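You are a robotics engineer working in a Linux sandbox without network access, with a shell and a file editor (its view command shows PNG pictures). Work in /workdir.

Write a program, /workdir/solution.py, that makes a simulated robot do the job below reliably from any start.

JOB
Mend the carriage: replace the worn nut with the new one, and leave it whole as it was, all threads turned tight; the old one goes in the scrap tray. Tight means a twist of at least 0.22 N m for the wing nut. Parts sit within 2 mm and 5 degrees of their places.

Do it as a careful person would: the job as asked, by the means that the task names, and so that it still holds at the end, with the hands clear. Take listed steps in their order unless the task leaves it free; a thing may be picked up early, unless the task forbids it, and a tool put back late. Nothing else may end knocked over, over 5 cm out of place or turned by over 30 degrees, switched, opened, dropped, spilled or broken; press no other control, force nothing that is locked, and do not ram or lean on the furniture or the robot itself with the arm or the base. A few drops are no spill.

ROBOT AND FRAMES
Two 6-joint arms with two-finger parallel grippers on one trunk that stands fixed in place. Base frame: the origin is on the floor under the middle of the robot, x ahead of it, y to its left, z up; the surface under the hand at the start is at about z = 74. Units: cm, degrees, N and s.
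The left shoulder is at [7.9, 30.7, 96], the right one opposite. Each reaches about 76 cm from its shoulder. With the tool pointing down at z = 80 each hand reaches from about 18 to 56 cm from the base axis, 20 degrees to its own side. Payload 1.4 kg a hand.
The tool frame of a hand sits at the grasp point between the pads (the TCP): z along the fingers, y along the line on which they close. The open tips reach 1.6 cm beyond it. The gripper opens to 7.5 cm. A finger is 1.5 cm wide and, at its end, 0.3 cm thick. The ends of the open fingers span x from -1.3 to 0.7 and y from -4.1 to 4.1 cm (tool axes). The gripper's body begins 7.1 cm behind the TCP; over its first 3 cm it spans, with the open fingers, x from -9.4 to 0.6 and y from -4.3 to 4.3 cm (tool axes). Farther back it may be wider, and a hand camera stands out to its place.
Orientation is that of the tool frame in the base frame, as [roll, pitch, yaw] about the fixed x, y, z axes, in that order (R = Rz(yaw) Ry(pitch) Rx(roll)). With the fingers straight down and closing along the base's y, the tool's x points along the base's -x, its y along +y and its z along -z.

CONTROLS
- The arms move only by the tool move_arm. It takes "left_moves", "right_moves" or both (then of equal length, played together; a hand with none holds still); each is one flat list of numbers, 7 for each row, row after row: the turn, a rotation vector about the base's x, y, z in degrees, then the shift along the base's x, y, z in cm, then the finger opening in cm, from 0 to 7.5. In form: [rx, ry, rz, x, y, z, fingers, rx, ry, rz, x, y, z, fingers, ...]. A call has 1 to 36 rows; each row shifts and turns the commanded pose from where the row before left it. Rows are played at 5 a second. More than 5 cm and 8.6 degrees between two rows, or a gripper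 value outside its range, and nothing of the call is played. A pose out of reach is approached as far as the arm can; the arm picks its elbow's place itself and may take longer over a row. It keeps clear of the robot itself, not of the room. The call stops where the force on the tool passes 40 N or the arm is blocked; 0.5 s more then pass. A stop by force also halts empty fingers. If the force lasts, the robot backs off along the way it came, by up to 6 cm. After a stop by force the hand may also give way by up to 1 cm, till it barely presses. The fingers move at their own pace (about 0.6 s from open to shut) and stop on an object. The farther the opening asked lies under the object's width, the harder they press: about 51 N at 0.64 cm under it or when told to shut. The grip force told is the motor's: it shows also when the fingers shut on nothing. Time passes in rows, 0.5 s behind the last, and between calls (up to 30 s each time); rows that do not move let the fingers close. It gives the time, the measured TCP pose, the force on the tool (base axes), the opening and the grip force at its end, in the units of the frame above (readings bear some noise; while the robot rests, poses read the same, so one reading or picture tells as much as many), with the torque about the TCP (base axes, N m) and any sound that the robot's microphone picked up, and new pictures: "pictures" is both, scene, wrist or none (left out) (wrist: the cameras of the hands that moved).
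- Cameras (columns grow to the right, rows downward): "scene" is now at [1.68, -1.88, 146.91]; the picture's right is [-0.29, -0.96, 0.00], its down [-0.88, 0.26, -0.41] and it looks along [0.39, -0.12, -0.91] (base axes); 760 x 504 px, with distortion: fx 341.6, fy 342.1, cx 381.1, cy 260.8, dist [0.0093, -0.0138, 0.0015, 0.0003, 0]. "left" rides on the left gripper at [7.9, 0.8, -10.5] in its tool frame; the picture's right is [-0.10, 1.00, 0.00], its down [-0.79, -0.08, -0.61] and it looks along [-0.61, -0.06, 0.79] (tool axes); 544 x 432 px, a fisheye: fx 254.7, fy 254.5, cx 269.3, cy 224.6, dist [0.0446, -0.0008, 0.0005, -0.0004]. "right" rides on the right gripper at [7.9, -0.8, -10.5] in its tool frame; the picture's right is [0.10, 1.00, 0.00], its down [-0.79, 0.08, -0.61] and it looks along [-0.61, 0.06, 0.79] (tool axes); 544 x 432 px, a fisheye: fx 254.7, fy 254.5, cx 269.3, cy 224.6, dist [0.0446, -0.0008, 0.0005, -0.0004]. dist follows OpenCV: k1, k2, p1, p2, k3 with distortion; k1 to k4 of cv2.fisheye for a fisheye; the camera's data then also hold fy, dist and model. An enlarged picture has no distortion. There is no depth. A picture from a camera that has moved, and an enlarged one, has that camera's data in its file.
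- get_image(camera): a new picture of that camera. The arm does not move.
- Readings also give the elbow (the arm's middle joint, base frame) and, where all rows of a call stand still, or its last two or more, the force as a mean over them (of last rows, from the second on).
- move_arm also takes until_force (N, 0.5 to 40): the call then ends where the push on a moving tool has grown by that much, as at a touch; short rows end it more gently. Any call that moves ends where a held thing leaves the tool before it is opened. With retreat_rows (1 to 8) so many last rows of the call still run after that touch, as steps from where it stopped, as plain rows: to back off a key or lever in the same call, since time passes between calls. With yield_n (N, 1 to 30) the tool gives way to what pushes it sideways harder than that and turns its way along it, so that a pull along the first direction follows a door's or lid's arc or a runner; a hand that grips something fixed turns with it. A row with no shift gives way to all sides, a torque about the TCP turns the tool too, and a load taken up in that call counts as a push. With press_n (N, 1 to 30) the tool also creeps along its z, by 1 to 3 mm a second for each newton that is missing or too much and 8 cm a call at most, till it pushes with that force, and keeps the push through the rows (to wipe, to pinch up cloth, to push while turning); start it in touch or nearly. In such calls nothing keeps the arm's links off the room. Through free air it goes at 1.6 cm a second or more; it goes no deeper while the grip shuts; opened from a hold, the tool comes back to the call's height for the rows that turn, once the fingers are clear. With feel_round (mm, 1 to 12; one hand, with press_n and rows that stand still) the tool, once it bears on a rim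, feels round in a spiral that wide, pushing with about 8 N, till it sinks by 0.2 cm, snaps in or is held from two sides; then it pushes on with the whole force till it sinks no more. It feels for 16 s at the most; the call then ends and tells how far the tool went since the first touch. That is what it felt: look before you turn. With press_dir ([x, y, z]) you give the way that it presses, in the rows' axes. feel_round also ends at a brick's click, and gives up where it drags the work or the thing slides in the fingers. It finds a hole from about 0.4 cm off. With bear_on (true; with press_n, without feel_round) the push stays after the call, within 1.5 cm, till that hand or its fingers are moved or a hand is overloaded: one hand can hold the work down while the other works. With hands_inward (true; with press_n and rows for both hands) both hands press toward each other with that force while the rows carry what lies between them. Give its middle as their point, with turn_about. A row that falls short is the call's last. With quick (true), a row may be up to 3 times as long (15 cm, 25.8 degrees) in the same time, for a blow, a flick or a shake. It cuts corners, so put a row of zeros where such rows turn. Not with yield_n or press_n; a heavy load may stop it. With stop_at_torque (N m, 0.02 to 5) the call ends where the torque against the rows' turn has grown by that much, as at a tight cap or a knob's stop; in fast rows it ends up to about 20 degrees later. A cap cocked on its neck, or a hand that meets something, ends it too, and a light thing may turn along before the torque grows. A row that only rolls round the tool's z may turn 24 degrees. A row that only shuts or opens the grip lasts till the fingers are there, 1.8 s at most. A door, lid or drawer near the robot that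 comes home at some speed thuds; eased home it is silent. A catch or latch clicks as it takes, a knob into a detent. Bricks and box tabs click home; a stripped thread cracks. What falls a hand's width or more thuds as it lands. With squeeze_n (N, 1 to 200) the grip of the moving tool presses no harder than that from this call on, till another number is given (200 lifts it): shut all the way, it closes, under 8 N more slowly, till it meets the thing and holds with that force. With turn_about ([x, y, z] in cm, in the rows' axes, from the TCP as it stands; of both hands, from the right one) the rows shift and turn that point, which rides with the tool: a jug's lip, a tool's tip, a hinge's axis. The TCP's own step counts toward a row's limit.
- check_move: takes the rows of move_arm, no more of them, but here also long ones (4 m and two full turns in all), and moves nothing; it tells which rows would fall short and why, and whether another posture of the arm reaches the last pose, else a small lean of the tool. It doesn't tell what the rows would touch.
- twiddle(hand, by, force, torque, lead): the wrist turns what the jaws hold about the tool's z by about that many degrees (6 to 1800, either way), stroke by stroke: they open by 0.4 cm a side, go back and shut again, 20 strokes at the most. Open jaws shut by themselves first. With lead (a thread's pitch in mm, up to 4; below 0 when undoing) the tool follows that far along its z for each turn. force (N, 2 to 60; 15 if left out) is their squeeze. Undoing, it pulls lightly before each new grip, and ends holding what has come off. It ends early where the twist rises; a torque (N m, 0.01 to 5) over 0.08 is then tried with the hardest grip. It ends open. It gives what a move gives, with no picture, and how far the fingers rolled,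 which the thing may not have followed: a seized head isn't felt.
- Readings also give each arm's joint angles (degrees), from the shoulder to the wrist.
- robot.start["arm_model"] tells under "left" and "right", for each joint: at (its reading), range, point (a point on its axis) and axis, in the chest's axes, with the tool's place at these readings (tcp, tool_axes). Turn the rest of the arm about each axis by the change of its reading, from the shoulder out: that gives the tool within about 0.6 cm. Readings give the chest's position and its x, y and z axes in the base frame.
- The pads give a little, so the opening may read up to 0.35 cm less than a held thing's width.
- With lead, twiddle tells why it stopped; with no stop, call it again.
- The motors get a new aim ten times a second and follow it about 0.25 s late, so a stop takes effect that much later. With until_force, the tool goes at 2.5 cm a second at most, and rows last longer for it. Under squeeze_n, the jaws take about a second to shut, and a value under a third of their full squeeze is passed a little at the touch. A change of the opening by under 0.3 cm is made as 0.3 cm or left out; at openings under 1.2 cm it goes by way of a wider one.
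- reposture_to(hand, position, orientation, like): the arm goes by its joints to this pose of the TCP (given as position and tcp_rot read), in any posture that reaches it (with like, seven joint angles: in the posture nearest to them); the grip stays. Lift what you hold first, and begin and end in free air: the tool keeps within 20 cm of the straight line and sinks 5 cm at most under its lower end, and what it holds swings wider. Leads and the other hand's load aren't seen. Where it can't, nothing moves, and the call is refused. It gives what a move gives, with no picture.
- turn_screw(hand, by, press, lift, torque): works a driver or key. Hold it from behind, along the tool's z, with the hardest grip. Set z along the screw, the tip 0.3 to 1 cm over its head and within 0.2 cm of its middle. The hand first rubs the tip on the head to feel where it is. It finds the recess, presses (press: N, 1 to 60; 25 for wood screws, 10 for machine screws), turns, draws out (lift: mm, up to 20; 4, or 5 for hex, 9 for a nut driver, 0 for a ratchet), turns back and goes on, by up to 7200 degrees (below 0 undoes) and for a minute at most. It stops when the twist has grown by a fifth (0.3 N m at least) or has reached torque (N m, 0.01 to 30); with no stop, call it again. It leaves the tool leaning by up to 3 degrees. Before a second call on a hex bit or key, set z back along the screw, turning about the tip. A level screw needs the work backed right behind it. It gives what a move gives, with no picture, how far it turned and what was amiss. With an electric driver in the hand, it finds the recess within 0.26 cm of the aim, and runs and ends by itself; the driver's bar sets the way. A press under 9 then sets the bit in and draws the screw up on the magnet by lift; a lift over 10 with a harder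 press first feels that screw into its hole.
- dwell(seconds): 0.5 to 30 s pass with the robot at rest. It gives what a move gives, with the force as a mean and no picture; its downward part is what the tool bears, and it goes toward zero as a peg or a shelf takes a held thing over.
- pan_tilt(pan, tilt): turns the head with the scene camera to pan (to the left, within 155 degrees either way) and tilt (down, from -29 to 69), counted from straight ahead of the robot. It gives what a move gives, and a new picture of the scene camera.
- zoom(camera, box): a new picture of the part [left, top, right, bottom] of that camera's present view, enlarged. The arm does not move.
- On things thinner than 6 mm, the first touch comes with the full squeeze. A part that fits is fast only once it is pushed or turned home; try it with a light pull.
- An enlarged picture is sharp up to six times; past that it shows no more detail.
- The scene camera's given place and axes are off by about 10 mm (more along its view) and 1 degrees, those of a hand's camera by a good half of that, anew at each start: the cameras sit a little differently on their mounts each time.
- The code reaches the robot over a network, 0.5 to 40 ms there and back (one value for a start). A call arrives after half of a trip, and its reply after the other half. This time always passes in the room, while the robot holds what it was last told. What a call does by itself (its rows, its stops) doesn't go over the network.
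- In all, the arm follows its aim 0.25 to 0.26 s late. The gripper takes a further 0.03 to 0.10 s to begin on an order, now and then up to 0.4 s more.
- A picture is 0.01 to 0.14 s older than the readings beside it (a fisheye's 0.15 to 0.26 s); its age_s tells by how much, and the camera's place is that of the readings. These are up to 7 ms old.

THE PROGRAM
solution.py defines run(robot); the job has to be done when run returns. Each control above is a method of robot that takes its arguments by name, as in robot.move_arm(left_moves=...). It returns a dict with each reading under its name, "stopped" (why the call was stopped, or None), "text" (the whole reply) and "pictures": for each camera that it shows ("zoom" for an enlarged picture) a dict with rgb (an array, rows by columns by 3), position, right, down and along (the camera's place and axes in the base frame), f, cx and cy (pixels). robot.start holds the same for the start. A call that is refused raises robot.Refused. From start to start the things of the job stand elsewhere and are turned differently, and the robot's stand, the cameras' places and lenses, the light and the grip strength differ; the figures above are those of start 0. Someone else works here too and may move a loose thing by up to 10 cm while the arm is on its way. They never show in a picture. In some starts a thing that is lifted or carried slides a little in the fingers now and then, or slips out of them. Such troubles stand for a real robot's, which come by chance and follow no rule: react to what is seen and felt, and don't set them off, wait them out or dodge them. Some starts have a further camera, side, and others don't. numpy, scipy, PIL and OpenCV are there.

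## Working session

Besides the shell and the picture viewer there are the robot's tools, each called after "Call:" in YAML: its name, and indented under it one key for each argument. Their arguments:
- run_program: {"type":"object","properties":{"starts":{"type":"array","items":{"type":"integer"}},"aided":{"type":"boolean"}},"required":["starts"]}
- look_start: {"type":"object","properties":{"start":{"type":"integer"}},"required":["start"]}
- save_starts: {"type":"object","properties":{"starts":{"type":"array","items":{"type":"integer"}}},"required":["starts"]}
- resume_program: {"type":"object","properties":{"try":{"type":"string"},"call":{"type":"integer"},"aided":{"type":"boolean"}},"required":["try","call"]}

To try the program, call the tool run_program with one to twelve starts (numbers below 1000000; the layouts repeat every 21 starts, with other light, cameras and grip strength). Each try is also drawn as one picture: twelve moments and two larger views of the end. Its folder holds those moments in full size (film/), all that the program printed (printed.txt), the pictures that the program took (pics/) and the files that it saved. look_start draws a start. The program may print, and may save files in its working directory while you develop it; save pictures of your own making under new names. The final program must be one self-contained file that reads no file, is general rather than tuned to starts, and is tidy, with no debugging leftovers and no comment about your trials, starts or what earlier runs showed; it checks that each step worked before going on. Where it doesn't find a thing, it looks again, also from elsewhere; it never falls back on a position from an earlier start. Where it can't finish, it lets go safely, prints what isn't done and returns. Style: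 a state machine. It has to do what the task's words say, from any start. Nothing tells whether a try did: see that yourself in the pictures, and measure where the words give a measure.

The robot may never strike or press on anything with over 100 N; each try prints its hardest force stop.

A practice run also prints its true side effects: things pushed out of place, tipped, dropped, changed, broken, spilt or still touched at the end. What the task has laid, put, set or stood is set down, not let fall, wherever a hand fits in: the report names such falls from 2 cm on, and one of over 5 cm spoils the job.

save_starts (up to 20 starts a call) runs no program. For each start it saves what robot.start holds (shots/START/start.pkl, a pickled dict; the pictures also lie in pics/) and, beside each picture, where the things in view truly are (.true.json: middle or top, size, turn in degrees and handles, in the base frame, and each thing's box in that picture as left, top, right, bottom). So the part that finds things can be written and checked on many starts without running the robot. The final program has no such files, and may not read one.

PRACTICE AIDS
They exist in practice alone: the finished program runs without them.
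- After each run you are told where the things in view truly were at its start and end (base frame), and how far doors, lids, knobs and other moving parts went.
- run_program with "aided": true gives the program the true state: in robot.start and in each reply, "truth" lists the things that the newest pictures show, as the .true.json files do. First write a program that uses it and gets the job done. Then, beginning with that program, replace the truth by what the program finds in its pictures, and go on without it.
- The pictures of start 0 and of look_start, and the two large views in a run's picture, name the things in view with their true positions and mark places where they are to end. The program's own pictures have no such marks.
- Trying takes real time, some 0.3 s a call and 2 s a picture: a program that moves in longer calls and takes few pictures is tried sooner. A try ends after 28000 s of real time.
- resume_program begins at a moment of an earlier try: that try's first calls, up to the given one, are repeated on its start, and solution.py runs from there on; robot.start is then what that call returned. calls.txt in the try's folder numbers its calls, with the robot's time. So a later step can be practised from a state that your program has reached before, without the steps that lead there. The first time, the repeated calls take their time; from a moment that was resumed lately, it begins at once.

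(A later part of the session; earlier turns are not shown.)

```bash
cd /workdir/dev && cat p4_arm.py p5_bench.py
```

```text
# ---------------------------------------------------------------- one arm

class Setback(Exception):
    """A step did not work as it should."""


class Arm:
    """An arm, its camera, and a Kalman filter for how far the true hand is from the read one.

    The filter's state is: joint offsets, joint play, a twist of the base and a twist of the tool.
    """
    SPREAD = np.r_[1.5, 2, 2.5, 2.5, 2.5, 3, .25, .4, .5, .5, .5, .4, .3, .3, 4, 4, 4, 1, .6, .6, .6, .15, .1, .2]
    FRICTION = np.array([1.5, 1.5, 1.5, .25, .25, 0])

    def __init__(self, robot, side):
        start = robot.start
        self.robot, self.side = robot, side
        self.sign = 1 if side == 'left' else -1
        self.chain = Chain(start['arm_model'][side], np.array(start['chest position']))
        self.state = np.zeros(24)
        self.cov = np.diag(self.SPREAD ** 2)
        self.q = self.chain.home
        self.read(start)
        self.aim, self.opening = self.reading, min(self.width, 7.5)
        picture = start['pictures'][side]
        self.lens = View(picture)
        axes = rot(rotvec(np.c_[picture['right'], picture['down'], picture['along']]))
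        self.mount = inv(self.reading) @ pose(picture['position'], axes)
        self.mount_doubt = spread(.7, .7, .7, .8, .8, .8)
        self.load, self.withdrawn, self.swinging, self.sightings, self.calibrations = None, False, False, 0, 0

    def read(self, reply):
        key = self.side + '_'
        roll, pitch, yaw = reply[key + 'tcp_rot']
        self.reading = pose(reply[key + 'position']) @ turn(z=yaw) @ turn(y=pitch) @ turn(x=roll)
        q = self.chain.inverse(self.reading, np.array(reply[key + 'joint angles'])[Chain.MOVING])[0]
        kept = np.exp(-np.abs(q - self.q).max() / 60)
        fade = np.r_[np.ones(6), np.full(6, kept), np.ones(12)]
        self.state = self.state * fade
        self.cov = self.cov * np.outer(fade, fade) + np.diag((1 - fade ** 2) * self.SPREAD ** 2)
        self.q, self.width, self.torque = q, reply[key + 'grip_width'], np.array(reply[key + 'torque'])
        self.hand = self.predict(self.state)
        self.reply = reply  # DEV

    def predict(self, x):
        return twist(x[12:18]) @ self.chain.forward(self.q + x[:6] + x[6:12])[0] @ twist(x[18:])

    @property
    def camera(self):
        return self.hand @ self.mount

    @property
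    def holds(self):
        return self.load is not None and abs(self.width - self.load.gap) < .7

    def learn(self, known, match, loose=False):
        """Take in a sighting of a thing at a known pose; of a loose thing, only its height and tilt count."""
        free = 100. if loose else 0.
        noise = inv(match.information + 1e-3 * np.eye(6)) + spread(.1, .1, .1, .01, .01, .01)
        noise += spread(loose * .5, loose * .5, free, free, free, loose * .08)

        def error(x):
            return untwist(inv(match.M) @ inv(self.predict(x) @ self.mount) @ known)

        x = self.state
        for _ in range(2):
            e = error(x)
            J = np.stack([error(x + 1e-2 * d) - e for d in np.eye(24)], 1) * 1e2
            gain = self.cov @ J.T @ inv(J @ self.cov @ J.T + noise)
            x = self.state - gain @ (e + J @ (self.state - x))
        self.state, self.cov = x, self.cov - gain @ J @ self.cov
        self.hand = self.predict(x)
        self.sightings += not loose

    def joints_for(self, H, near):
        x = self.state
        return self.chain.inverse(inv(twist(x[12:18])) @ H @ inv(twist(x[18:])), near, x[:6] + x[6:12])

    def slack(self, H, near):
        """Joint readings for H, and the degrees that they keep from their limits; negative out of reach."""
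        q, miss = self.joints_for(H, near)
        return q, -miss if miss > .02 else min((q - self.chain.low).min(), (self.chain.high - q).min())

    def send(self, rows, **options):
        moves = [float(v) for row in rows for v in row]
        reply = self.robot.move_arm(**{self.side + '_moves': moves}, pictures='none', **options)
        self.read(reply)
        for row in rows:
            self.aim = stepped(self.aim, row[:6])
        self.opening, self.withdrawn, self.swinging = rows[-1][6], False, True
        if reply['stopped'] or 'out of reach' in reply['text']:
            self.aim = self.reading
            if reply['stopped'] or np.array(rows)[:, :6].any():
                raise Setback(f"the {self.side} arm was stopped: {reply['stopped'] or 'out of reach'}")

    @property
    def lag(self):
        """How far friction and load keep the hand from its commanded pose."""
        return step_to(self.aim, self.reading)

    @property
    def lasting_lag(self):
        """The part of the lag that is too large to be friction, and so will stay during a longer move."""
        return self.lag - np.clip(self.lag, -self.FRICTION, self.FRICTION)

    def follow(self, poses, lag, opening=None, step=4.8, swing=8.4, **options):
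        """Move through true poses, allowing for this lag."""
        opening = self.opening if opening is None else opening
        rows, q, at = [], self.q, self.aim
        for H in poses:
            q = self.joints_for(H, q)[0]
            goal = self.chain.forward(self.chain.inverse(stepped(self.chain.forward(q)[0], -lag), q)[0])[0]
            change = step_to(at, goal)
            count = int(max(norm(change[:3]) / swing, norm(change[3:]) / step)) + 1
            rows += [np.r_[change / count, opening]] * count
            at = goal
        for i in range(0, len(rows), 36):
            self.send(rows[i:i + 36], **options)

    def glide(self, goal):
        """A short move that starts and ends gently, so that the soft arm does not swing."""
        count = 4 + int(1.3 * norm(self.miss(goal)[3:]))
        eased = np.sin(np.linspace(0, np.pi / 2, count + 1)[1:]) ** 2
        self.follow([blend(self.hand, goal, u) for u in eased], self.lag)

    def nudge(self, *changes):
        """One small turn and shift of the commanded pose for each row."""
        self.follow([stepped(self.hand, change) for change in np.cumsum(changes, axis=0)], self.lag)

    def lift(self, height):
        self.glide(shift(z=height) @ self.hand)

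    def grip(self, opening, **options):
        self.send([np.r_[np.zeros(6), opening]], **options)

    def miss(self, H):
        return step_to(self.hand, H)

    def settle(self, H, across=.1, up=.12, tries=6):
        """Work the joints' friction out of the hand's pose."""
        for _ in range(tries):
            miss = self.miss(H)
            if norm(miss[3:5]) < across and abs(miss[5]) < up and norm(miss[:3]) < 8 * across:
                return
            self.nudge(*[np.clip(miss * [.7, .7, .7, .8, .8, 1], -1, 1) / 4] * 4)

    def creep(self, H, step, give):
        """Go straight up or down to H, steering against drift, until the hand is held back by `give` cm."""
        way, steered, held = np.sign(self.miss(H)[5]), np.zeros(5), 0.
        for _ in range(40):
            miss = self.miss(H)
            if way * miss[5] < .05 or held > give:
                return
            steer = np.clip(steered + np.clip(.6 * miss[:5], -step, step), -.7 * give, .7 * give) - steered
            stride = np.clip(way * miss[5], step / 2, step)
            self.nudge(*[np.r_[steer, way * stride] / 3] * 3)
            steered, held = steered + steer, max(0, held + stride - 2 * way * (miss[5] - self.miss(H)[5]))

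    def ease_off(self, lag):
        """Take back a downward push until only this much of it is left."""
        if self.lag[5] > lag + .2:
            self.nudge(*[np.r_[np.zeros(5), self.lag[5] - lag] / 4] * 4)

    def steady(self):
        """Pictures are older than readings, so the arm has to have been at rest for a moment."""
        if self.swinging:
            self.read(self.robot.dwell(seconds=.5))
            self.swinging = False

    def zoom(self, points, margin=15):
        """An enlarged picture of the given true points."""
        self.steady()
        uv = self.lens.project(carry(inv(self.camera), points))
        low, high = np.clip([uv.min(0) - margin, uv.max(0) + margin], 0, self.lens.size)
        half = np.clip((high - low).max() / 2, 50, 170)
        middle = np.clip((low + high) / 2, half, self.lens.size - half)
        box = [int(v) for v in np.r_[middle - half, middle + half]]
        return View(self.robot.zoom(camera=self.side, box=box)['pictures']['zoom'])

    def look(self):
        self.steady()
        return View(self.robot.get_image(camera=self.side)['pictures'][self.side])

    def calibrate(self):
        """Find where the camera truly sits from its picture of the fingers."""
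        edges = finger_edges(self.width)
        view, guess = self.zoom(carry(self.hand, edges[:, :3]), 35), inv(self.mount)
        for start in scan(view, [guess], lattice(.15, 1.5, 1.5, 2.4), lambda eye: edges, 4):
            match = fit(view, guess, lambda eye: edges, self.mount_doubt, (8, 5, 3, 3), start=start)
            if match.share > .7:
                self.mount, self.mount_doubt = inv(match.M), inv(inv(self.mount_doubt) + match.information)
                self.calibrations += 1


# ---------------------------------------------------------------- the things on the table

TABLE = 74.
TRUNK = 18.         # the robot's own body reaches this far forward
CELL = .25
GRID = np.stack(np.meshgrid(np.arange(TRUNK, 80, CELL), np.arange(-62, 56, CELL), indexing='ij'), -1)
UPRIGHT = spread(1.5, 1.5, 5, .5, .5, .5)
ANYHOW = spread(6, 6, 6, .5, .5, .5)
ON_STUD = spread(1.5, 1.5, 10, .05, .05, .3)


def on_grid(layer, points):
    index = np.round((points[..., :2] - GRID[0, 0]) / CELL).astype(int)
    return layer[tuple(np.moveaxis(np.clip(index, 0, np.array(layer.shape) - 1), -1, 0))]


def chart(view, camera, height):
    """Blueness and lightness of a level plane as the picture shows it, the table's being 1."""
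    X = carry(inv(camera), np.dstack([GRID, np.full(GRID.shape[:2], TABLE + height)]))
    red, green, blue = np.moveaxis(view.colours(view.project(X)), -1, 0)
    seen = view.shows(X) & (red + green + blue > 30) & (norm(X, axis=-1) < 3 * (camera[2, 3] - TABLE))
    blueness = (blue - red) / (blue + red + 1)
    table = seen & (blueness > .12)
    if not table.any():
        raise Setback('the table is not in view')
    return [np.where(seen, layer / np.median(layer[table]), np.nan) for layer in (blueness, green)]


def patches(mask, low, high):
    """Connected parts of a chart's mask whose area lies between low and high."""
    count, labels, stats, _ = cv2.connectedComponentsWithStats(mask.astype(np.uint8))
    return [labels == i for i in range(1, count) if low < stats[i, cv2.CC_STAT_AREA] * CELL ** 2 < high]


class Thing:
    """A thing rests at a pose, rides in a hand at an offset, or is lost."""

    def __init__(self, name, shape):
        self.name, self.shape = name, shape
        self.rest, self.holder, self.offset, self.gap, self.lost = None, None, None, None, True

    @property
    def pose(self):
        return self.holder.hand @ self.offset if self.holder else self.rest

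    def lay(self, M):
        if self.holder:
            self.holder.load = None
        self.rest, self.holder, self.lost = M, None, False

    def ride(self, arm):
        """The closing fingers have centred the thing and squared it to their pads."""
        offset = inv(arm.hand) @ self.pose
        middle, square = carry(offset, (0, 0, self.shape.grip_height)), np.zeros(3)
        if self.shape.grip_yaw is not None and arm.width > self.shape.grip_width - .5:
            across = (offset @ turn(z=self.shape.grip_yaw))[:3, 1]
            square = np.degrees(np.cross(across * np.sign(across[1]), (0, 1, 0)))
        self.offset = pose(middle * (1, 0, 1)) @ turn(*square) @ pose(-middle) @ offset
        self.holder, self.gap, arm.load = arm, arm.width, self

    def corners(self, margin=0.):
        a, b, height = self.shape.size
        return np.array(list(product((-a - margin, a + margin), (-b - margin, 0, b + margin), (0, height))))

    def grasp(self, M, yaw, lean, deeper=0.):
        """The tool's pose for a grip on this thing standing at M."""
        height = self.shape.grip_height - deeper + .5 * np.sin(np.radians(lean))
        return tool_at(carry(M, (0, 0, height)), yaw, lean) @ shift(-.1, 0, -1.6)

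    @property
    def opening(self):
        return self.shape.grip_width + 1.6


class Bench:
    """What the hands' cameras have shown of the table and the things on it."""

    def __init__(self):
        self.carriage, self.tray = Thing('carriage', WHOLE_CARRIAGE), Thing('scrap tray', TRAY)
        self.plate = Thing('keeper plate', PLATE)
        self.worn, self.new = Thing('worn nut', WORN_NUT), Thing('new nut', NEW_NUT)
        self.wings = [Thing('wing nut', WING_NUT) for _ in STUDS]
        self.things = [self.carriage, self.tray, self.plate, self.worn, self.new, *self.wings]
        self.free = np.zeros(GRID.shape[:2], bool)
        self.white = self.free.copy()
        self.leaflet = np.zeros(self.free.shape)

    def seat(self, thing):
        """Where a part belongs on the carriage."""
        if thing in self.wings:
            return self.carriage.pose @ shift(0, STUDS[self.wings.index(thing)], WING_SEAT)
        return self.carriage.pose @ shift(z=PLATE_SEAT if thing is self.plate else NUT_SEAT)

    def height(self, thing):
        return thing.pose[2, 3] - self.seat(thing)[2, 3]

    def is_over_seat(self, thing, within=1.):
        return not thing.lost and norm((thing.pose - self.seat(thing))[:2, 3]) < within

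    def is_seated(self, thing):
        return self.is_over_seat(thing, .25) and self.height(thing) < .25 and tilt(thing.pose) < 3

    def is_scrapped(self):
        if self.worn.lost or self.tray.lost:
            return False
        return np.abs((inv(self.tray.pose) @ self.worn.pose)[:3, 3]).max() < 4.5

    def others(self, thing):
        return [other for other in self.things if other is not thing and not other.lost]

    def heights(self, points, margin, but=None):
        """How high the things reach under these points."""
        top = np.where(points[..., 0] < TRUNK, 25, on_grid(self.leaflet, points)) + TABLE
        for thing in self.others(but):
            if not thing.holder:
                X = carry(inv(flat(thing.pose, 0)), points)
                for S in thing.shape.solids:
                    inside = (X @ S[:-2, :3].T + S[:-2, 3]).max(-1) < margin
                    top = np.maximum(top, inside * (thing.pose[2, 3] - S[-2, 3] + SINK))
        return top

    def map(self, arm, view):
        """Note the bare table, and the leaflet as a slope that rises from its front edge."""
        blueness, lightness = chart(view, arm.camera, 0)
        self.free |= blueness > .75
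        self.white |= (np.abs(blueness) < .5) & (lightness > 1.4) & (GRID[..., 0] > 30)
        outline = np.zeros(self.free.shape, np.uint8)
        for patch in patches(self.white & ~self.free, 25, np.inf):
            cv2.fillConvexPoly(outline, cv2.convexHull(cv2.findNonZero(patch.astype(np.uint8))), 1)
        outline = cv2.dilate(outline & ~self.free, cv2.getStructuringElement(cv2.MORPH_ELLIPSE, (15, 15)))
        self.leaflet = outline * np.minimum(2 + 2.75 * CELL * np.cumsum(outline, axis=0), 27)

    def sight(self, arm, thing, guesses, offsets, doubt, view=None):
        """Fit the thing's edges near one of the guessed poses, moved by one of the offsets."""
        doffsets = offsets  # DEV
        step = max(np.diff(np.unique(offsets)).max(initial=0), .05)
        if view is None:
            reach = np.abs(offsets).max()
            view = arm.zoom(np.vstack([carry(M, thing.corners(reach)) for M in guesses]), 10)
        to_camera = inv(arm.camera)
        blockers = placed(hand_solids(arm.width), inv(arm.mount))
        for other in self.others(thing):
            blockers += placed(other.shape.solids, to_camera @ other.pose)
        gap = float(np.clip(.7 * step * view.f[0] / norm((to_camera @ guesses[0])[:3, 3]), 2, 8))
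        model, offsets = thing.shape.edges, offsets @ to_camera[:3, :3].T
        best = fit(view, to_camera @ guesses[0], model, doubt, (10, 6, 4, 3, 3), blockers)
        starts = [to_camera @ M for M in guesses]
        for _ in range(1 + (thing is self.new)):
            if best.share > .92 and best.count >= 50:
                break
            for M in scan(view, starts, offsets, model, gap, blockers, keep=3):
                match = fit(view, M, model, doubt, (round(3 * gap) + 2, round(1.5 * gap) + 2, 4, 3, 3), blockers)
                best = max(best, match, key=lambda match: match.count * match.share)
            starts, offsets = [best.M @ turn(z=angle) for angle in sweep(90, 6)], lattice(.05, .05, .05, .05)
        dsight(self, arm, thing, guesses, doffsets, doubt, view, best)  # DEV
        return best if best.share > .72 and best.count >= 30 else None

    def see_carriage(self, arm, view=None):
        """Correct the arm's filter by the carriage, if enough of it is in view."""
        C = self.carriage.pose
        X = carry(inv(arm.camera) @ C, self.carriage.corners())
        shown = arm.lens.shows(X).sum()
        eye = (inv(C) @ arm.camera)[:3, 3]
        if shown < 4 or norm(eye) > 48 or eye[2] < WING_SEAT + .35 * norm(eye[:2]):
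            return False
        match = self.sight(arm, self.carriage, [C], lattice(.2, .8, .8), UPRIGHT, view)
        if shown >= 8 and not (match and match.share > .8):
            guesses = [C @ shift(z=z) @ turn(z=angle) for z in (0, -1, 1) for angle in (0, -4, 4)]
            match = self.sight(arm, self.carriage, guesses, lattice(.4, 3.2, 3.2), spread(3, 3, 5, 1, 1, 1))
            match = match if match and match.count > 80 else None
        elif match and norm((arm.camera @ match.M - C)[:3, 3]) > 1.5:
            match = None
        if match:
            arm.learn(C, match)
        return bool(match)

    def cover(self, covered):
        """Count the plate's outline among the carriage's edges while it lies on its seat."""
        self.carriage.shape = BARE_CARRIAGE
        if covered:
            plate = flat(inv(self.carriage.pose) @ self.plate.pose, PLATE_SEAT)
            self.carriage.shape = replace(BARE_CARRIAGE, edges=partial(whole_carriage_edges, plate=plate))

    def accept(self, arm, thing, match):
        """Take a match for the thing at rest, if it is one: upright on a level surface, or clearly seen on one."""
        if not match:
            return False
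        M = arm.camera @ match.M
        if any(other.shape is thing.shape and norm((other.pose - M)[:2, 3]) < 1.5 for other in self.others(thing)):
            return False
        floor = TABLE if thing is self.tray else float(self.heights(M[:3, 3], 0, thing))
        if tilt(M) < 6 and abs(M[2, 3] - floor) < 1.2 and floor < TABLE + .5:
            arm.learn(flat(M, floor), match, loose=True)
            thing.lay(flat(arm.camera @ match.M, floor))
            return True
        X = carry(M, thing.corners())
        if match.share > .85 and match.count > 45 and -1.5 < (X[:, 2] - self.heights(X, .5, thing)).min() < 1:
            thing.lay(M)
            return True
        return False

    def see_again(self, arm, thing):
        """Measure a thing close to where it was last known to rest."""
        if self.is_over_seat(thing):
            return self.see_near_seat(arm, thing, max(1., 2 * self.height(thing)))
        guesses = [spin(thing.pose, angle) for angle in sweep(8, 8)]
        return any(self.accept(arm, thing, self.sight(arm, thing, guesses, offsets, UPRIGHT))
                   for offsets in (lattice(.1, 1, 1), lattice(.15, 2.4, 2.4)))

    def see_near_seat(self, arm, thing, rise):
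        """Measure a part that lies on the carriage, up to rise over its seat."""
        low = flat(thing.pose, self.seat(thing)[2, 3] + rise / 2)
        match = self.sight(arm, thing, [low @ turn(z=angle) for angle in sweep(5, 5)],
                           lattice(.1, .3, .3, rise / 2), UPRIGHT)
        if match:
            thing.lay(arm.camera @ match.M)
        return bool(match)

    def see_on_stud(self, arm, wing):
        """Measure a wing nut's angle and height on its stud."""
        seat = self.seat(wing)
        view = arm.zoom(carry(seat, lattice(4, 4, 4)), 25)
        self.see_carriage(arm, view)
        guesses = [seat @ shift(z=.4) @ turn(z=angle) for angle in range(0, 180, 6)]
        for play in (0, .16):
            match = self.sight(arm, wing, guesses, lattice(.08, play, play, .56), ON_STUD, view)
            if match:
                wing.lay(arm.camera @ match.M)
                return True
        return False

    def see_plate_again(self, arm):
        """The plate may have shifted within its play."""
        self.cover(False)
        if self.see_carriage(arm):
            self.see_near_seat(arm, self.plate, .2)
        self.cover(True)

    def see_held(self, arm):
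        """Measure how the load sits in the fingers."""
        thing, grip = arm.load, arm.hand @ shift(z=1.2)
        for turns, reach in ((sweep(12, 4), .6), (sweep(40, 5), 1.2)):
            guesses = [grip @ turn(y=angle) @ inv(grip) @ thing.pose for angle in turns]
            match = self.sight(arm, thing, guesses, lattice(.1, reach, 0, reach) @ arm.hand[:3, :3].T, ANYHOW)
            if match:
                thing.offset = arm.mount @ match.M
                return True
        return False

    def candidates(self, arm, thing, view):
        """Places of the patches of colour that may be this thing."""
        shape = thing.shape
        mask = chart(view, arm.camera, WING_SEAT if thing is self.carriage else shape.size[2] / 2)[0] < shape.tint
        places = [np.r_[GRID[patch].mean(0), TABLE] for patch in patches(mask, shape.area / 4, shape.area * 2.5)]
        if thing is not self.carriage:
            places = [p for p in places if self.heights(p, .3, thing) < TABLE + 1]
        last = arm.hand if thing.pose is None else thing.pose
        return sorted(places, key=lambda p: norm(p - last[:3, 3]))[:4]

    def spot(self, arm, thing, view):
        """Search a wide picture for a loose thing on the table."""
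        step, reach = (.4, 3.2) if thing.shape.area > 50 else (.15, 1.5)
        for place in self.candidates(arm, thing, view):
            guesses = [pose(place) @ turn(z=angle) for angle in range(0, 180, 10)]
            match = self.sight(arm, thing, guesses, lattice(step, reach, reach), UPRIGHT)
            if self.accept(arm, thing, match):
                return True
        return False

    def spot_on_seat(self, arm, thing):
        """See if a lost part has dropped back to where it belongs."""
        seat = self.seat(thing)
        if thing is self.tray or norm((thing.pose - seat)[:2, 3]) > 12:
            return False
        if thing in self.wings:
            return self.see_on_stud(arm, thing)
        guesses = [seat @ shift(z=1) @ turn(z=angle) for angle in sweep(10, 5)]
        match = self.sight(arm, thing, guesses, lattice(.2, 1.2, 1.2, 1.2), ANYHOW)
        if match and match.share > .85:
            thing.lay(arm.camera @ match.M)
        return not thing.lost

    def spot_on_top(self, arm, thing):
        """Search the level tops of the other things round a lost thing's last place."""
        places = lattice(CELL, 11, 11) + flat(thing.pose, 0)[:3, 3]
        floors = self.heights(places, 0, thing)
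        for floor, count in zip(*np.unique(floors, return_counts=True)):
            if TABLE < floor < TABLE + 5 and count * CELL ** 2 > 15:
                level = places[floors == floor]
                middle = level[np.argmin(norm(level - level.mean(0), axis=1))]
                guesses = [pose(middle) @ shift(z=floor) @ turn(z=angle) for angle in range(0, 180, 12)]
                if self.accept(arm, thing, self.sight(arm, thing, guesses, level - middle, ANYHOW)):
                    return True
        return False

    def call_roll(self, arm):
        """Notice a thing that has been moved by the bare table in its place."""
        view = arm.look()
        for thing in self.others(arm.load):
            if abs(thing.pose[2, 3] - TABLE) < .1:
                blueness = chart(view, arm.camera, thing.shape.size[2] / 2)[0]
                if (on_grid(blueness, carry(thing.pose, lattice(CELL, 1.5, 1.5))) > .75).all():
                    thing.lost = True
                    raise Setback(f'the {thing.name} has been moved')

    def spot_carriage(self, arm, view):
        """Search a wide picture for the carriage while the camera's pose is still rough."""
        eye = arm.camera[:3, 3]
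        for place in self.candidates(arm, self.carriage, view):
            guesses = [pose(eye + scale * (place - eye)) @ turn(z=angle)
                       for scale in (1, .9, 1.1) for angle in range(-90, 90, 6)]
            match = self.sight(arm, self.carriage, guesses, lattice(.6, 4.2, 4.2), spread(4, 4, 5, 3, 3, 3))
            if match and match.count > 80 and tilt(arm.camera @ match.M) < 12:
                if self.carriage.lost:
                    self.carriage.lay(flat(arm.camera @ match.M, TABLE))
                    for part in (self.plate, self.worn, *self.wings):
                        part.lay(self.seat(part))
                flip = round(heading(inv(self.carriage.pose) @ arm.camera @ match.M) / 180) * 180
                arm.learn(self.carriage.pose @ turn(z=flip), match)
                return True
        return False
```

```bash
cd /workdir/dev && cat p6_job.py
```

```text
# ---------------------------------------------------------------- choosing and making moves

YAWS = np.arange(-135, 136, 7.5)
LEANS = (12, 18, 24, 30, 36, 42, 48)
HOVER = 3.5
TIP = 4.5           # degrees by which the new nut is tipped to enter its pocket
DOWN = np.array([0, 0, 0, 0, 0, -1.])
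NO_WAY = 100.
FULL_SQUEEZE = 200
LOOKOUTS = [  # x, y (to the arm's own side), z, yaw, lean, opening
    (37, 12, 96, -10, 18, 7.5), (36, 28, 96, -10, 22, 2.5), (31, 24, 95, -20, 0, 5), (35, 0, 95, -30, 10, 6.5),
    (42, 20, 94, 20, 25, 3.5), (34, 38, 94, 15, 10, 7), (44, 6, 94, -40, 25, 4.5), (27, 10, 94, -50, 0, 3)]


@dataclass
class Plan:
    cost: float
    arm: Arm
    lean: float
    yaw: float      # of the tool as it takes the thing
    goal: np.ndarray


class Handler:
    """Finds, picks, carries and puts things with either arm."""

    def __init__(self, robot):
        self.arms = [Arm(robot, side) for side in ('left', 'right')]
        self.bench = Bench()

    def travel(self, arm, goal, opening=None):
        """Go to a pose low over the things, with the other arm out of the way."""
        for other in self.arms:
            if other is not arm:
                self.withdraw(other)
        self.skim(arm, goal, opening)

    def withdraw(self, arm):
        if not arm.withdrawn:
            self.skim(arm, tool_at((30, arm.sign * 40, TABLE + 22)))
            arm.withdrawn = True

    def skim(self, arm, goal, opening=None):
        points = hand_points(max(arm.width, opening or 0))
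        room, step = 3., 3.5
        if arm.load:
            points = np.r_[points, carry(arm.load.offset, lattice(2, *arm.load.shape.size[:2]))]
            room, step, opening = 1.4, 2., None
        routes, length = [], norm(arm.miss(goal)[3:5]) + 1
        for detour in (0, 5, 10) if length > 20 else (0,):
            path = np.array([arm.hand] + between(arm.hand, goal, step * length / (length + detour)))
            path[:, 0, 3] -= detour * np.sin(np.linspace(0, np.pi, len(path)))
            X = np.array([carry(H, points) for H in path])
            lift = np.maximum((self.bench.heights(X, 2.) + room - X[..., 2]).max(1), 0)
            path[:, 2, 3] = np.maximum(path[:, 2, 3], maximum_filter1d((path[:, 2, 3] + lift) * (lift > 0), 3))
            routes.append((lift.max() + 2 * lift.mean() + .2 * detour, detour, path))
        path = min(routes)[2]
        if path[0, 2, 3] > arm.hand[2, 3] + .3:
            arm.glide(path[0])
        lag = (arm.lag if arm.load else arm.lasting_lag) + DOWN * np.clip(arm.lag[5], 0, .8)
        arm.follow([blend(path[0], path[1], .4), *path[1:-1], blend(path[-2], path[-1], .6), path[-1]], lag, opening,
                   step + .5)
        if abs(arm.miss(goal)[5]) > .8:
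            arm.glide(goal)

    def costs(self, arm, thing, M, lean, hover=HOVER):
        """How awkward a grip on the thing at M is, for each of the tool's yaws."""
        costs = np.full(len(YAWS), NO_WAY)
        offset = M[:2, 3] - arm.chain.points[0, :2]
        if norm(offset) > 75:
            return costs
        ahead = np.degrees(np.arctan2(offset[1], offset[0]))
        poses = [thing.grasp(M, yaw, lean) for yaw in YAWS]
        X = np.array([carry(H, hand_points(thing.opening)) for H in poses])
        room = X[..., 2] - self.bench.heights(X, .8, thing)
        room = np.minimum(room[:, :4].min(1) + 2.5, room[:, 4:].min(1))
        first = np.argmin(np.abs(YAWS - ahead))
        for indices in (range(first, len(YAWS)), range(first, -1, -1)):
            q = arm.chain.home
            for i in indices:
                q, slack = arm.slack(poses[i], q)
                if slack > 2:
                    slack = min(slack, arm.slack(shift(z=hover) @ poses[i], q)[1] + 1.5)
                if slack < -8:
                    break
                if slack > 2 and room[i] > 1.2:
                    costs[i] = lean / 12 + abs(YAWS[i] - ahead) / 120 + 8 / slack + max(0, 2.4 - room[i])
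        return costs

    def best_put(self, costs, M, yaw, goal, any_heading):
        """Cost and pose for putting down at goal what stands at M and is gripped at this yaw."""
        needed = wrap(heading(goal) - heading(M), 180)
        turns = YAWS - yaw if any_heading else needed + np.array([-180, 0, 180])
        total = np.interp(yaw + turns, YAWS, costs, NO_WAY, NO_WAY) + np.abs(turns) / 180
        return total.min(), pose(goal[:3, 3]) @ turn(z=heading(M) + turns[total.argmin()])

    def plan(self, thing, goal, any_heading):
        """The best way for one arm to take a thing to goal, or None."""
        M, plans = thing.pose, []
        yaws = YAWS
        if thing.shape.grip_yaw is not None:
            yaws = wrap(heading(M) + thing.shape.grip_yaw, 180) + np.array([-180, 0, 180])
        for lean, arm in product(LEANS, self.arms):
            if plans and min(plan.cost for plan in plans) < lean / 6 + .5:
                break
            takes = np.interp(yaws, YAWS, self.costs(arm, thing, M, lean), NO_WAY, NO_WAY)
            if takes.min() < 10:
                puts = self.costs(arm, thing, goal, lean)
                if thing is self.bench.new:
                    puts = np.maximum(puts, self.costs(arm, thing, goal, lean - 1.5 * TIP))
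                for yaw, take in zip(yaws, takes):
                    put, end = self.best_put(puts, M, yaw, goal, any_heading)
                    if max(take, put) < 10:
                        plans.append(Plan(take + put, arm, lean, yaw, end))
        return min(plans, key=lambda plan: plan.cost, default=None)

    def spots(self, thing, near):
        """Bare places on the table, with room for the fingers, nearest first."""
        bench = self.bench
        a, b = thing.shape.size[:2] if thing is bench.plate else (2.5, 2.5)
        R = flat(bench.carriage.pose, 0)[:3, :3]
        places = lattice(1.5, 12, 33) + (38, 0, TABLE)
        places = places[on_grid(bench.free, places[:, None] + lattice(1, a + 1, b + 1) @ R.T).all(1)]
        around = lattice(1.5, a + 2.5, b + 1.5) @ R.T
        places = places[(bench.heights(places[:, None] + around, 1.2, thing) < TABLE + .1).all(1)]
        spots = []
        for place in sorted(places, key=lambda p: norm(p[:2] - near[:2])):
            if len(spots) < 10 and all(norm(place - spot[:3, 3]) > 4 for spot in spots):
                spots.append(pose(place, R))
        return spots

    def look_out(self, arm, x, y, z, yaw, lean, opening):
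        self.travel(arm, tool_at((x, arm.sign * y, z), arm.sign * yaw, lean), opening)
        return arm.look()

    def look_at(self, thing, aside=0., yaw=0.):
        """Point the nearer hand's camera at the thing's last place."""
        x, y = thing.pose[:2, 3]
        arm, x = self.arms[int(y < 0)], np.clip(x, 32, 52)
        self.travel(arm, tool_at((x - 2, y + arm.sign * aside, TABLE + 16), arm.sign * yaw, x - 28), 7.5)
        self.bench.see_carriage(arm)
        return arm

    def find(self, thing):
        """Look for a lost thing: first round its last place, then all over the table."""
        bench, thing.lost = self.bench, True
        for aside, yaw in ((0, 0), (5, -35), (-5, 25)) if thing.pose is not None else ():
            arm = self.look_at(thing, aside, yaw)
            if bench.spot_on_seat(arm, thing) or bench.spot(arm, thing, arm.look()) or bench.spot_on_top(arm, thing):
                return
        for arm, lookout in product(self.arms, LOOKOUTS):
            view = self.look_out(arm, *lookout)
            bench.see_carriage(arm)
            if bench.spot(arm, thing, view):
                return
        raise Setback(f'the {thing.name} was not found')

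    def close_on(self, arm, width, squeeze=FULL_SQUEEZE):
        """Shut the fingers; True if they stop on something this wide."""
        arm.grip(0, squeeze_n=squeeze)
        if arm.width > width + .25:
            arm.grip(0)
        return abs(arm.width - width + .1) < .35

    def check_load(self, arm):
        if not arm.holds:
            raise Setback(f'the {arm.load.name} slipped out of the fingers')

    def pick(self, thing, plan):
        arm, bench = plan.arm, self.bench
        start = thing.pose

        def grasp():
            turned = 0 if thing.shape.grip_yaw is None else heading(inv(start) @ thing.pose)
            return thing.grasp(thing.pose, plan.yaw + turned, plan.lean)

        def look():
            bench.see_carriage(arm)
            if not bench.see_again(arm, thing):
                thing.lost = True
                raise Setback(f'the {thing.name} is not where it was')

        self.travel(arm, shift(z=HOVER) @ grasp(), thing.opening)
        look()
        arm.glide(shift(z=.4) @ grasp())
        higher = 0.
        for _ in range(5):
            look()
            arm.settle(shift(z=higher) @ grasp())
            if self.close_on(arm, thing.shape.grip_width):
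                thing.ride(arm)
                return self.lift_clear(arm)
            higher += .15 * (arm.width > thing.shape.grip_width)
            arm.grip(thing.opening)
        raise Setback(f'the grip on the {thing.name} missed')

    def lift_clear(self, arm):
        """Raise the load straight off whatever passes through it."""
        self.check_load(arm)
        thing, bench = arm.load, self.bench
        clear = thing.pose[2, 3] + .6
        if bench.is_over_seat(thing):
            clear = bench.seat(thing)[2, 3] + self.entry(thing) + .4
        if thing.pose[2, 3] < clear:
            arm.creep(shift(z=clear - thing.pose[2, 3]) @ arm.hand, .8, 3.)
        self.check_load(arm)
        if not bench.see_held(arm) or thing.pose[2, 3] < clear - .4:
            raise Setback(f'the {thing.name} did not come up with the hand')

    def entry(self, thing):
        """The height over its seat at which a part first meets the carriage."""
        if thing in self.bench.wings:
            return STUD_TOP - WING_SEAT
        return NUT_SEAT + NEW_NUT.size[2] - PLATE_SEAT if thing is self.bench.plate else PLATE_SEAT - NUT_SEAT

    def bring(self, arm, goal, over):
        self.bench.call_roll(arm)
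        self.travel(arm, shift(z=over) @ goal @ inv(arm.load.offset))
        self.check_load(arm)
        self.bench.see_carriage(arm)

    def release(self, arm, M):
        thing = arm.load
        thing.lay(M)
        arm.grip(thing.opening)
        arm.lift(HOVER)
        self.bench.see_carriage(arm)

    def let_go(self, arm):
        """Lower whatever the hand holds until it rests, open the fingers and lift them clear."""
        thing = arm.load
        if arm.holds:
            arm.creep(shift(z=TABLE - thing.pose[2, 3]) @ arm.hand, .6, .8)
        if thing:
            thing.lay(thing.pose)
            thing.lost = True
        arm.grip(arm.opening or min(arm.width + 1.6, 7.5))
        if arm.hand[2, 3] < TABLE + 12:
            arm.lift(HOVER)

    def set_down(self, arm, goal):
        """Stand the load on a level surface."""
        thing = arm.load
        self.bench.see_held(arm)
        H = goal @ inv(thing.offset)
        arm.glide(shift(z=.3) @ H)
        arm.creep(shift(z=-.3) @ H, .4, .7)
        self.bench.see_held(arm)
        if min(thing.pose[2, 3], carry(arm.hand, hand_points(arm.width))[:, 2].min()) > goal[2, 3] + .6:
            raise Setback(f'the {thing.name} met something on its way down')
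        self.release(arm, flat(thing.pose, goal[2, 3]))
        if not self.bench.see_again(arm, thing):
            thing.lost = True
            raise Setback(f'the {thing.name} does not stand where it was put')

    def slide_in(self, arm, target):
        """Slide the load towards the target under a light push, until it sinks."""
        level = arm.hand[2, 3]
        for _ in range(8):
            across = np.clip((target - arm.load.pose)[:2, 3], -.15, .15)
            arm.nudge(*[np.r_[0, 0, 0, across, -.1] / 3] * 3)
            if arm.hand[2, 3] < level - .25:
                return

    def insert(self, arm, goal):
        """Lower the load onto its seat; the nut, which has no lead-in, is tipped into a corner of its pocket."""
        thing, bench = arm.load, self.bench
        entry, home = self.entry(thing), THREAD if thing in bench.wings else 0

        def hand_for(M, height):
            self.check_load(arm)
            bench.see_carriage(arm)
            if not bench.see_held(arm):
                raise Setback(f'the {thing.name} is not seen in the fingers')
            dinsert(bench, arm, thing, goal)  # DEV
            return shift(z=height) @ M @ inv(thing.offset)

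        self.bring(arm, goal, entry + 1.5)
        x, y = np.sign((inv(goal) @ arm.hand)[:2, 2]) * (thing is bench.new)
        tipped = goal @ shift(-.18 * x, -.18 * y) @ turn(-TIP * y, TIP * x)
        for _ in range(6):
            arm.glide(hand_for(tipped, entry + .7))
            arm.settle(hand_for(tipped, entry + .5), .07, .3, 5)
            free = arm.lag[5]
            arm.creep(hand_for(tipped, home - .15), .3, .6)
            for sticks in range(3):
                H = hand_for(goal, home - .15)
                if bench.height(thing) < home + min(.45, (entry - home) * .55):
                    if tilt(thing.pose) > 3:
                        arm.glide(H)
                    arm.ease_off(free + .8)
                    return self.release(arm, flat(thing.pose, goal[2, 3] + home))
                if sticks < 2:
                    self.slide_in(arm, goal @ shift(.15 * x, .15 * y))
                    arm.creep(H, .3, .5)
            arm.ease_off(free)
            self.lift_clear(arm)
        raise Setback(f'the {thing.name} does not go in')

    def set_aside(self, arm):
        """Stand the load on the nearest bare place."""
        thing = arm.load
        lean = np.degrees(np.arccos(-(inv(thing.offset))[2, 2]))
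        for spot in self.spots(thing, thing.pose[:3, 3]):
            cost, goal = self.best_put(self.costs(arm, thing, spot, lean), thing.pose, yaw_of(arm.hand), spot,
                                       thing is not self.bench.plate)
            if cost < 10:
                self.bring(arm, goal, 1.4)
                return self.set_down(arm, goal)
        raise Setback(f'there is no room for the {thing.name}')

    def park(self, thing, near):
        """Move a thing to a bare place near this point."""
        for spot in self.spots(thing, near):
            plan = self.plan(thing, spot, thing is not self.bench.plate)
            if plan:
                self.pick(thing, plan)
                self.bring(plan.arm, plan.goal, 1.4)
                return self.set_down(plan.arm, plan.goal)
        raise Setback(f'the {thing.name} cannot be reached')

    def fetch(self, thing, goal, any_heading):
        """Pick a thing up so that it can be put at goal, by way of the table's middle if need be."""
        for _ in range(2):
            plan = self.plan(thing, goal, any_heading)
            dplan(thing, plan)  # DEV
            if plan and plan.lean <= 36:
                self.pick(thing, plan)
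                return plan
            self.park(thing, np.array([40., 0]))
        raise Setback(f'the {thing.name} cannot be brought to its place')
```

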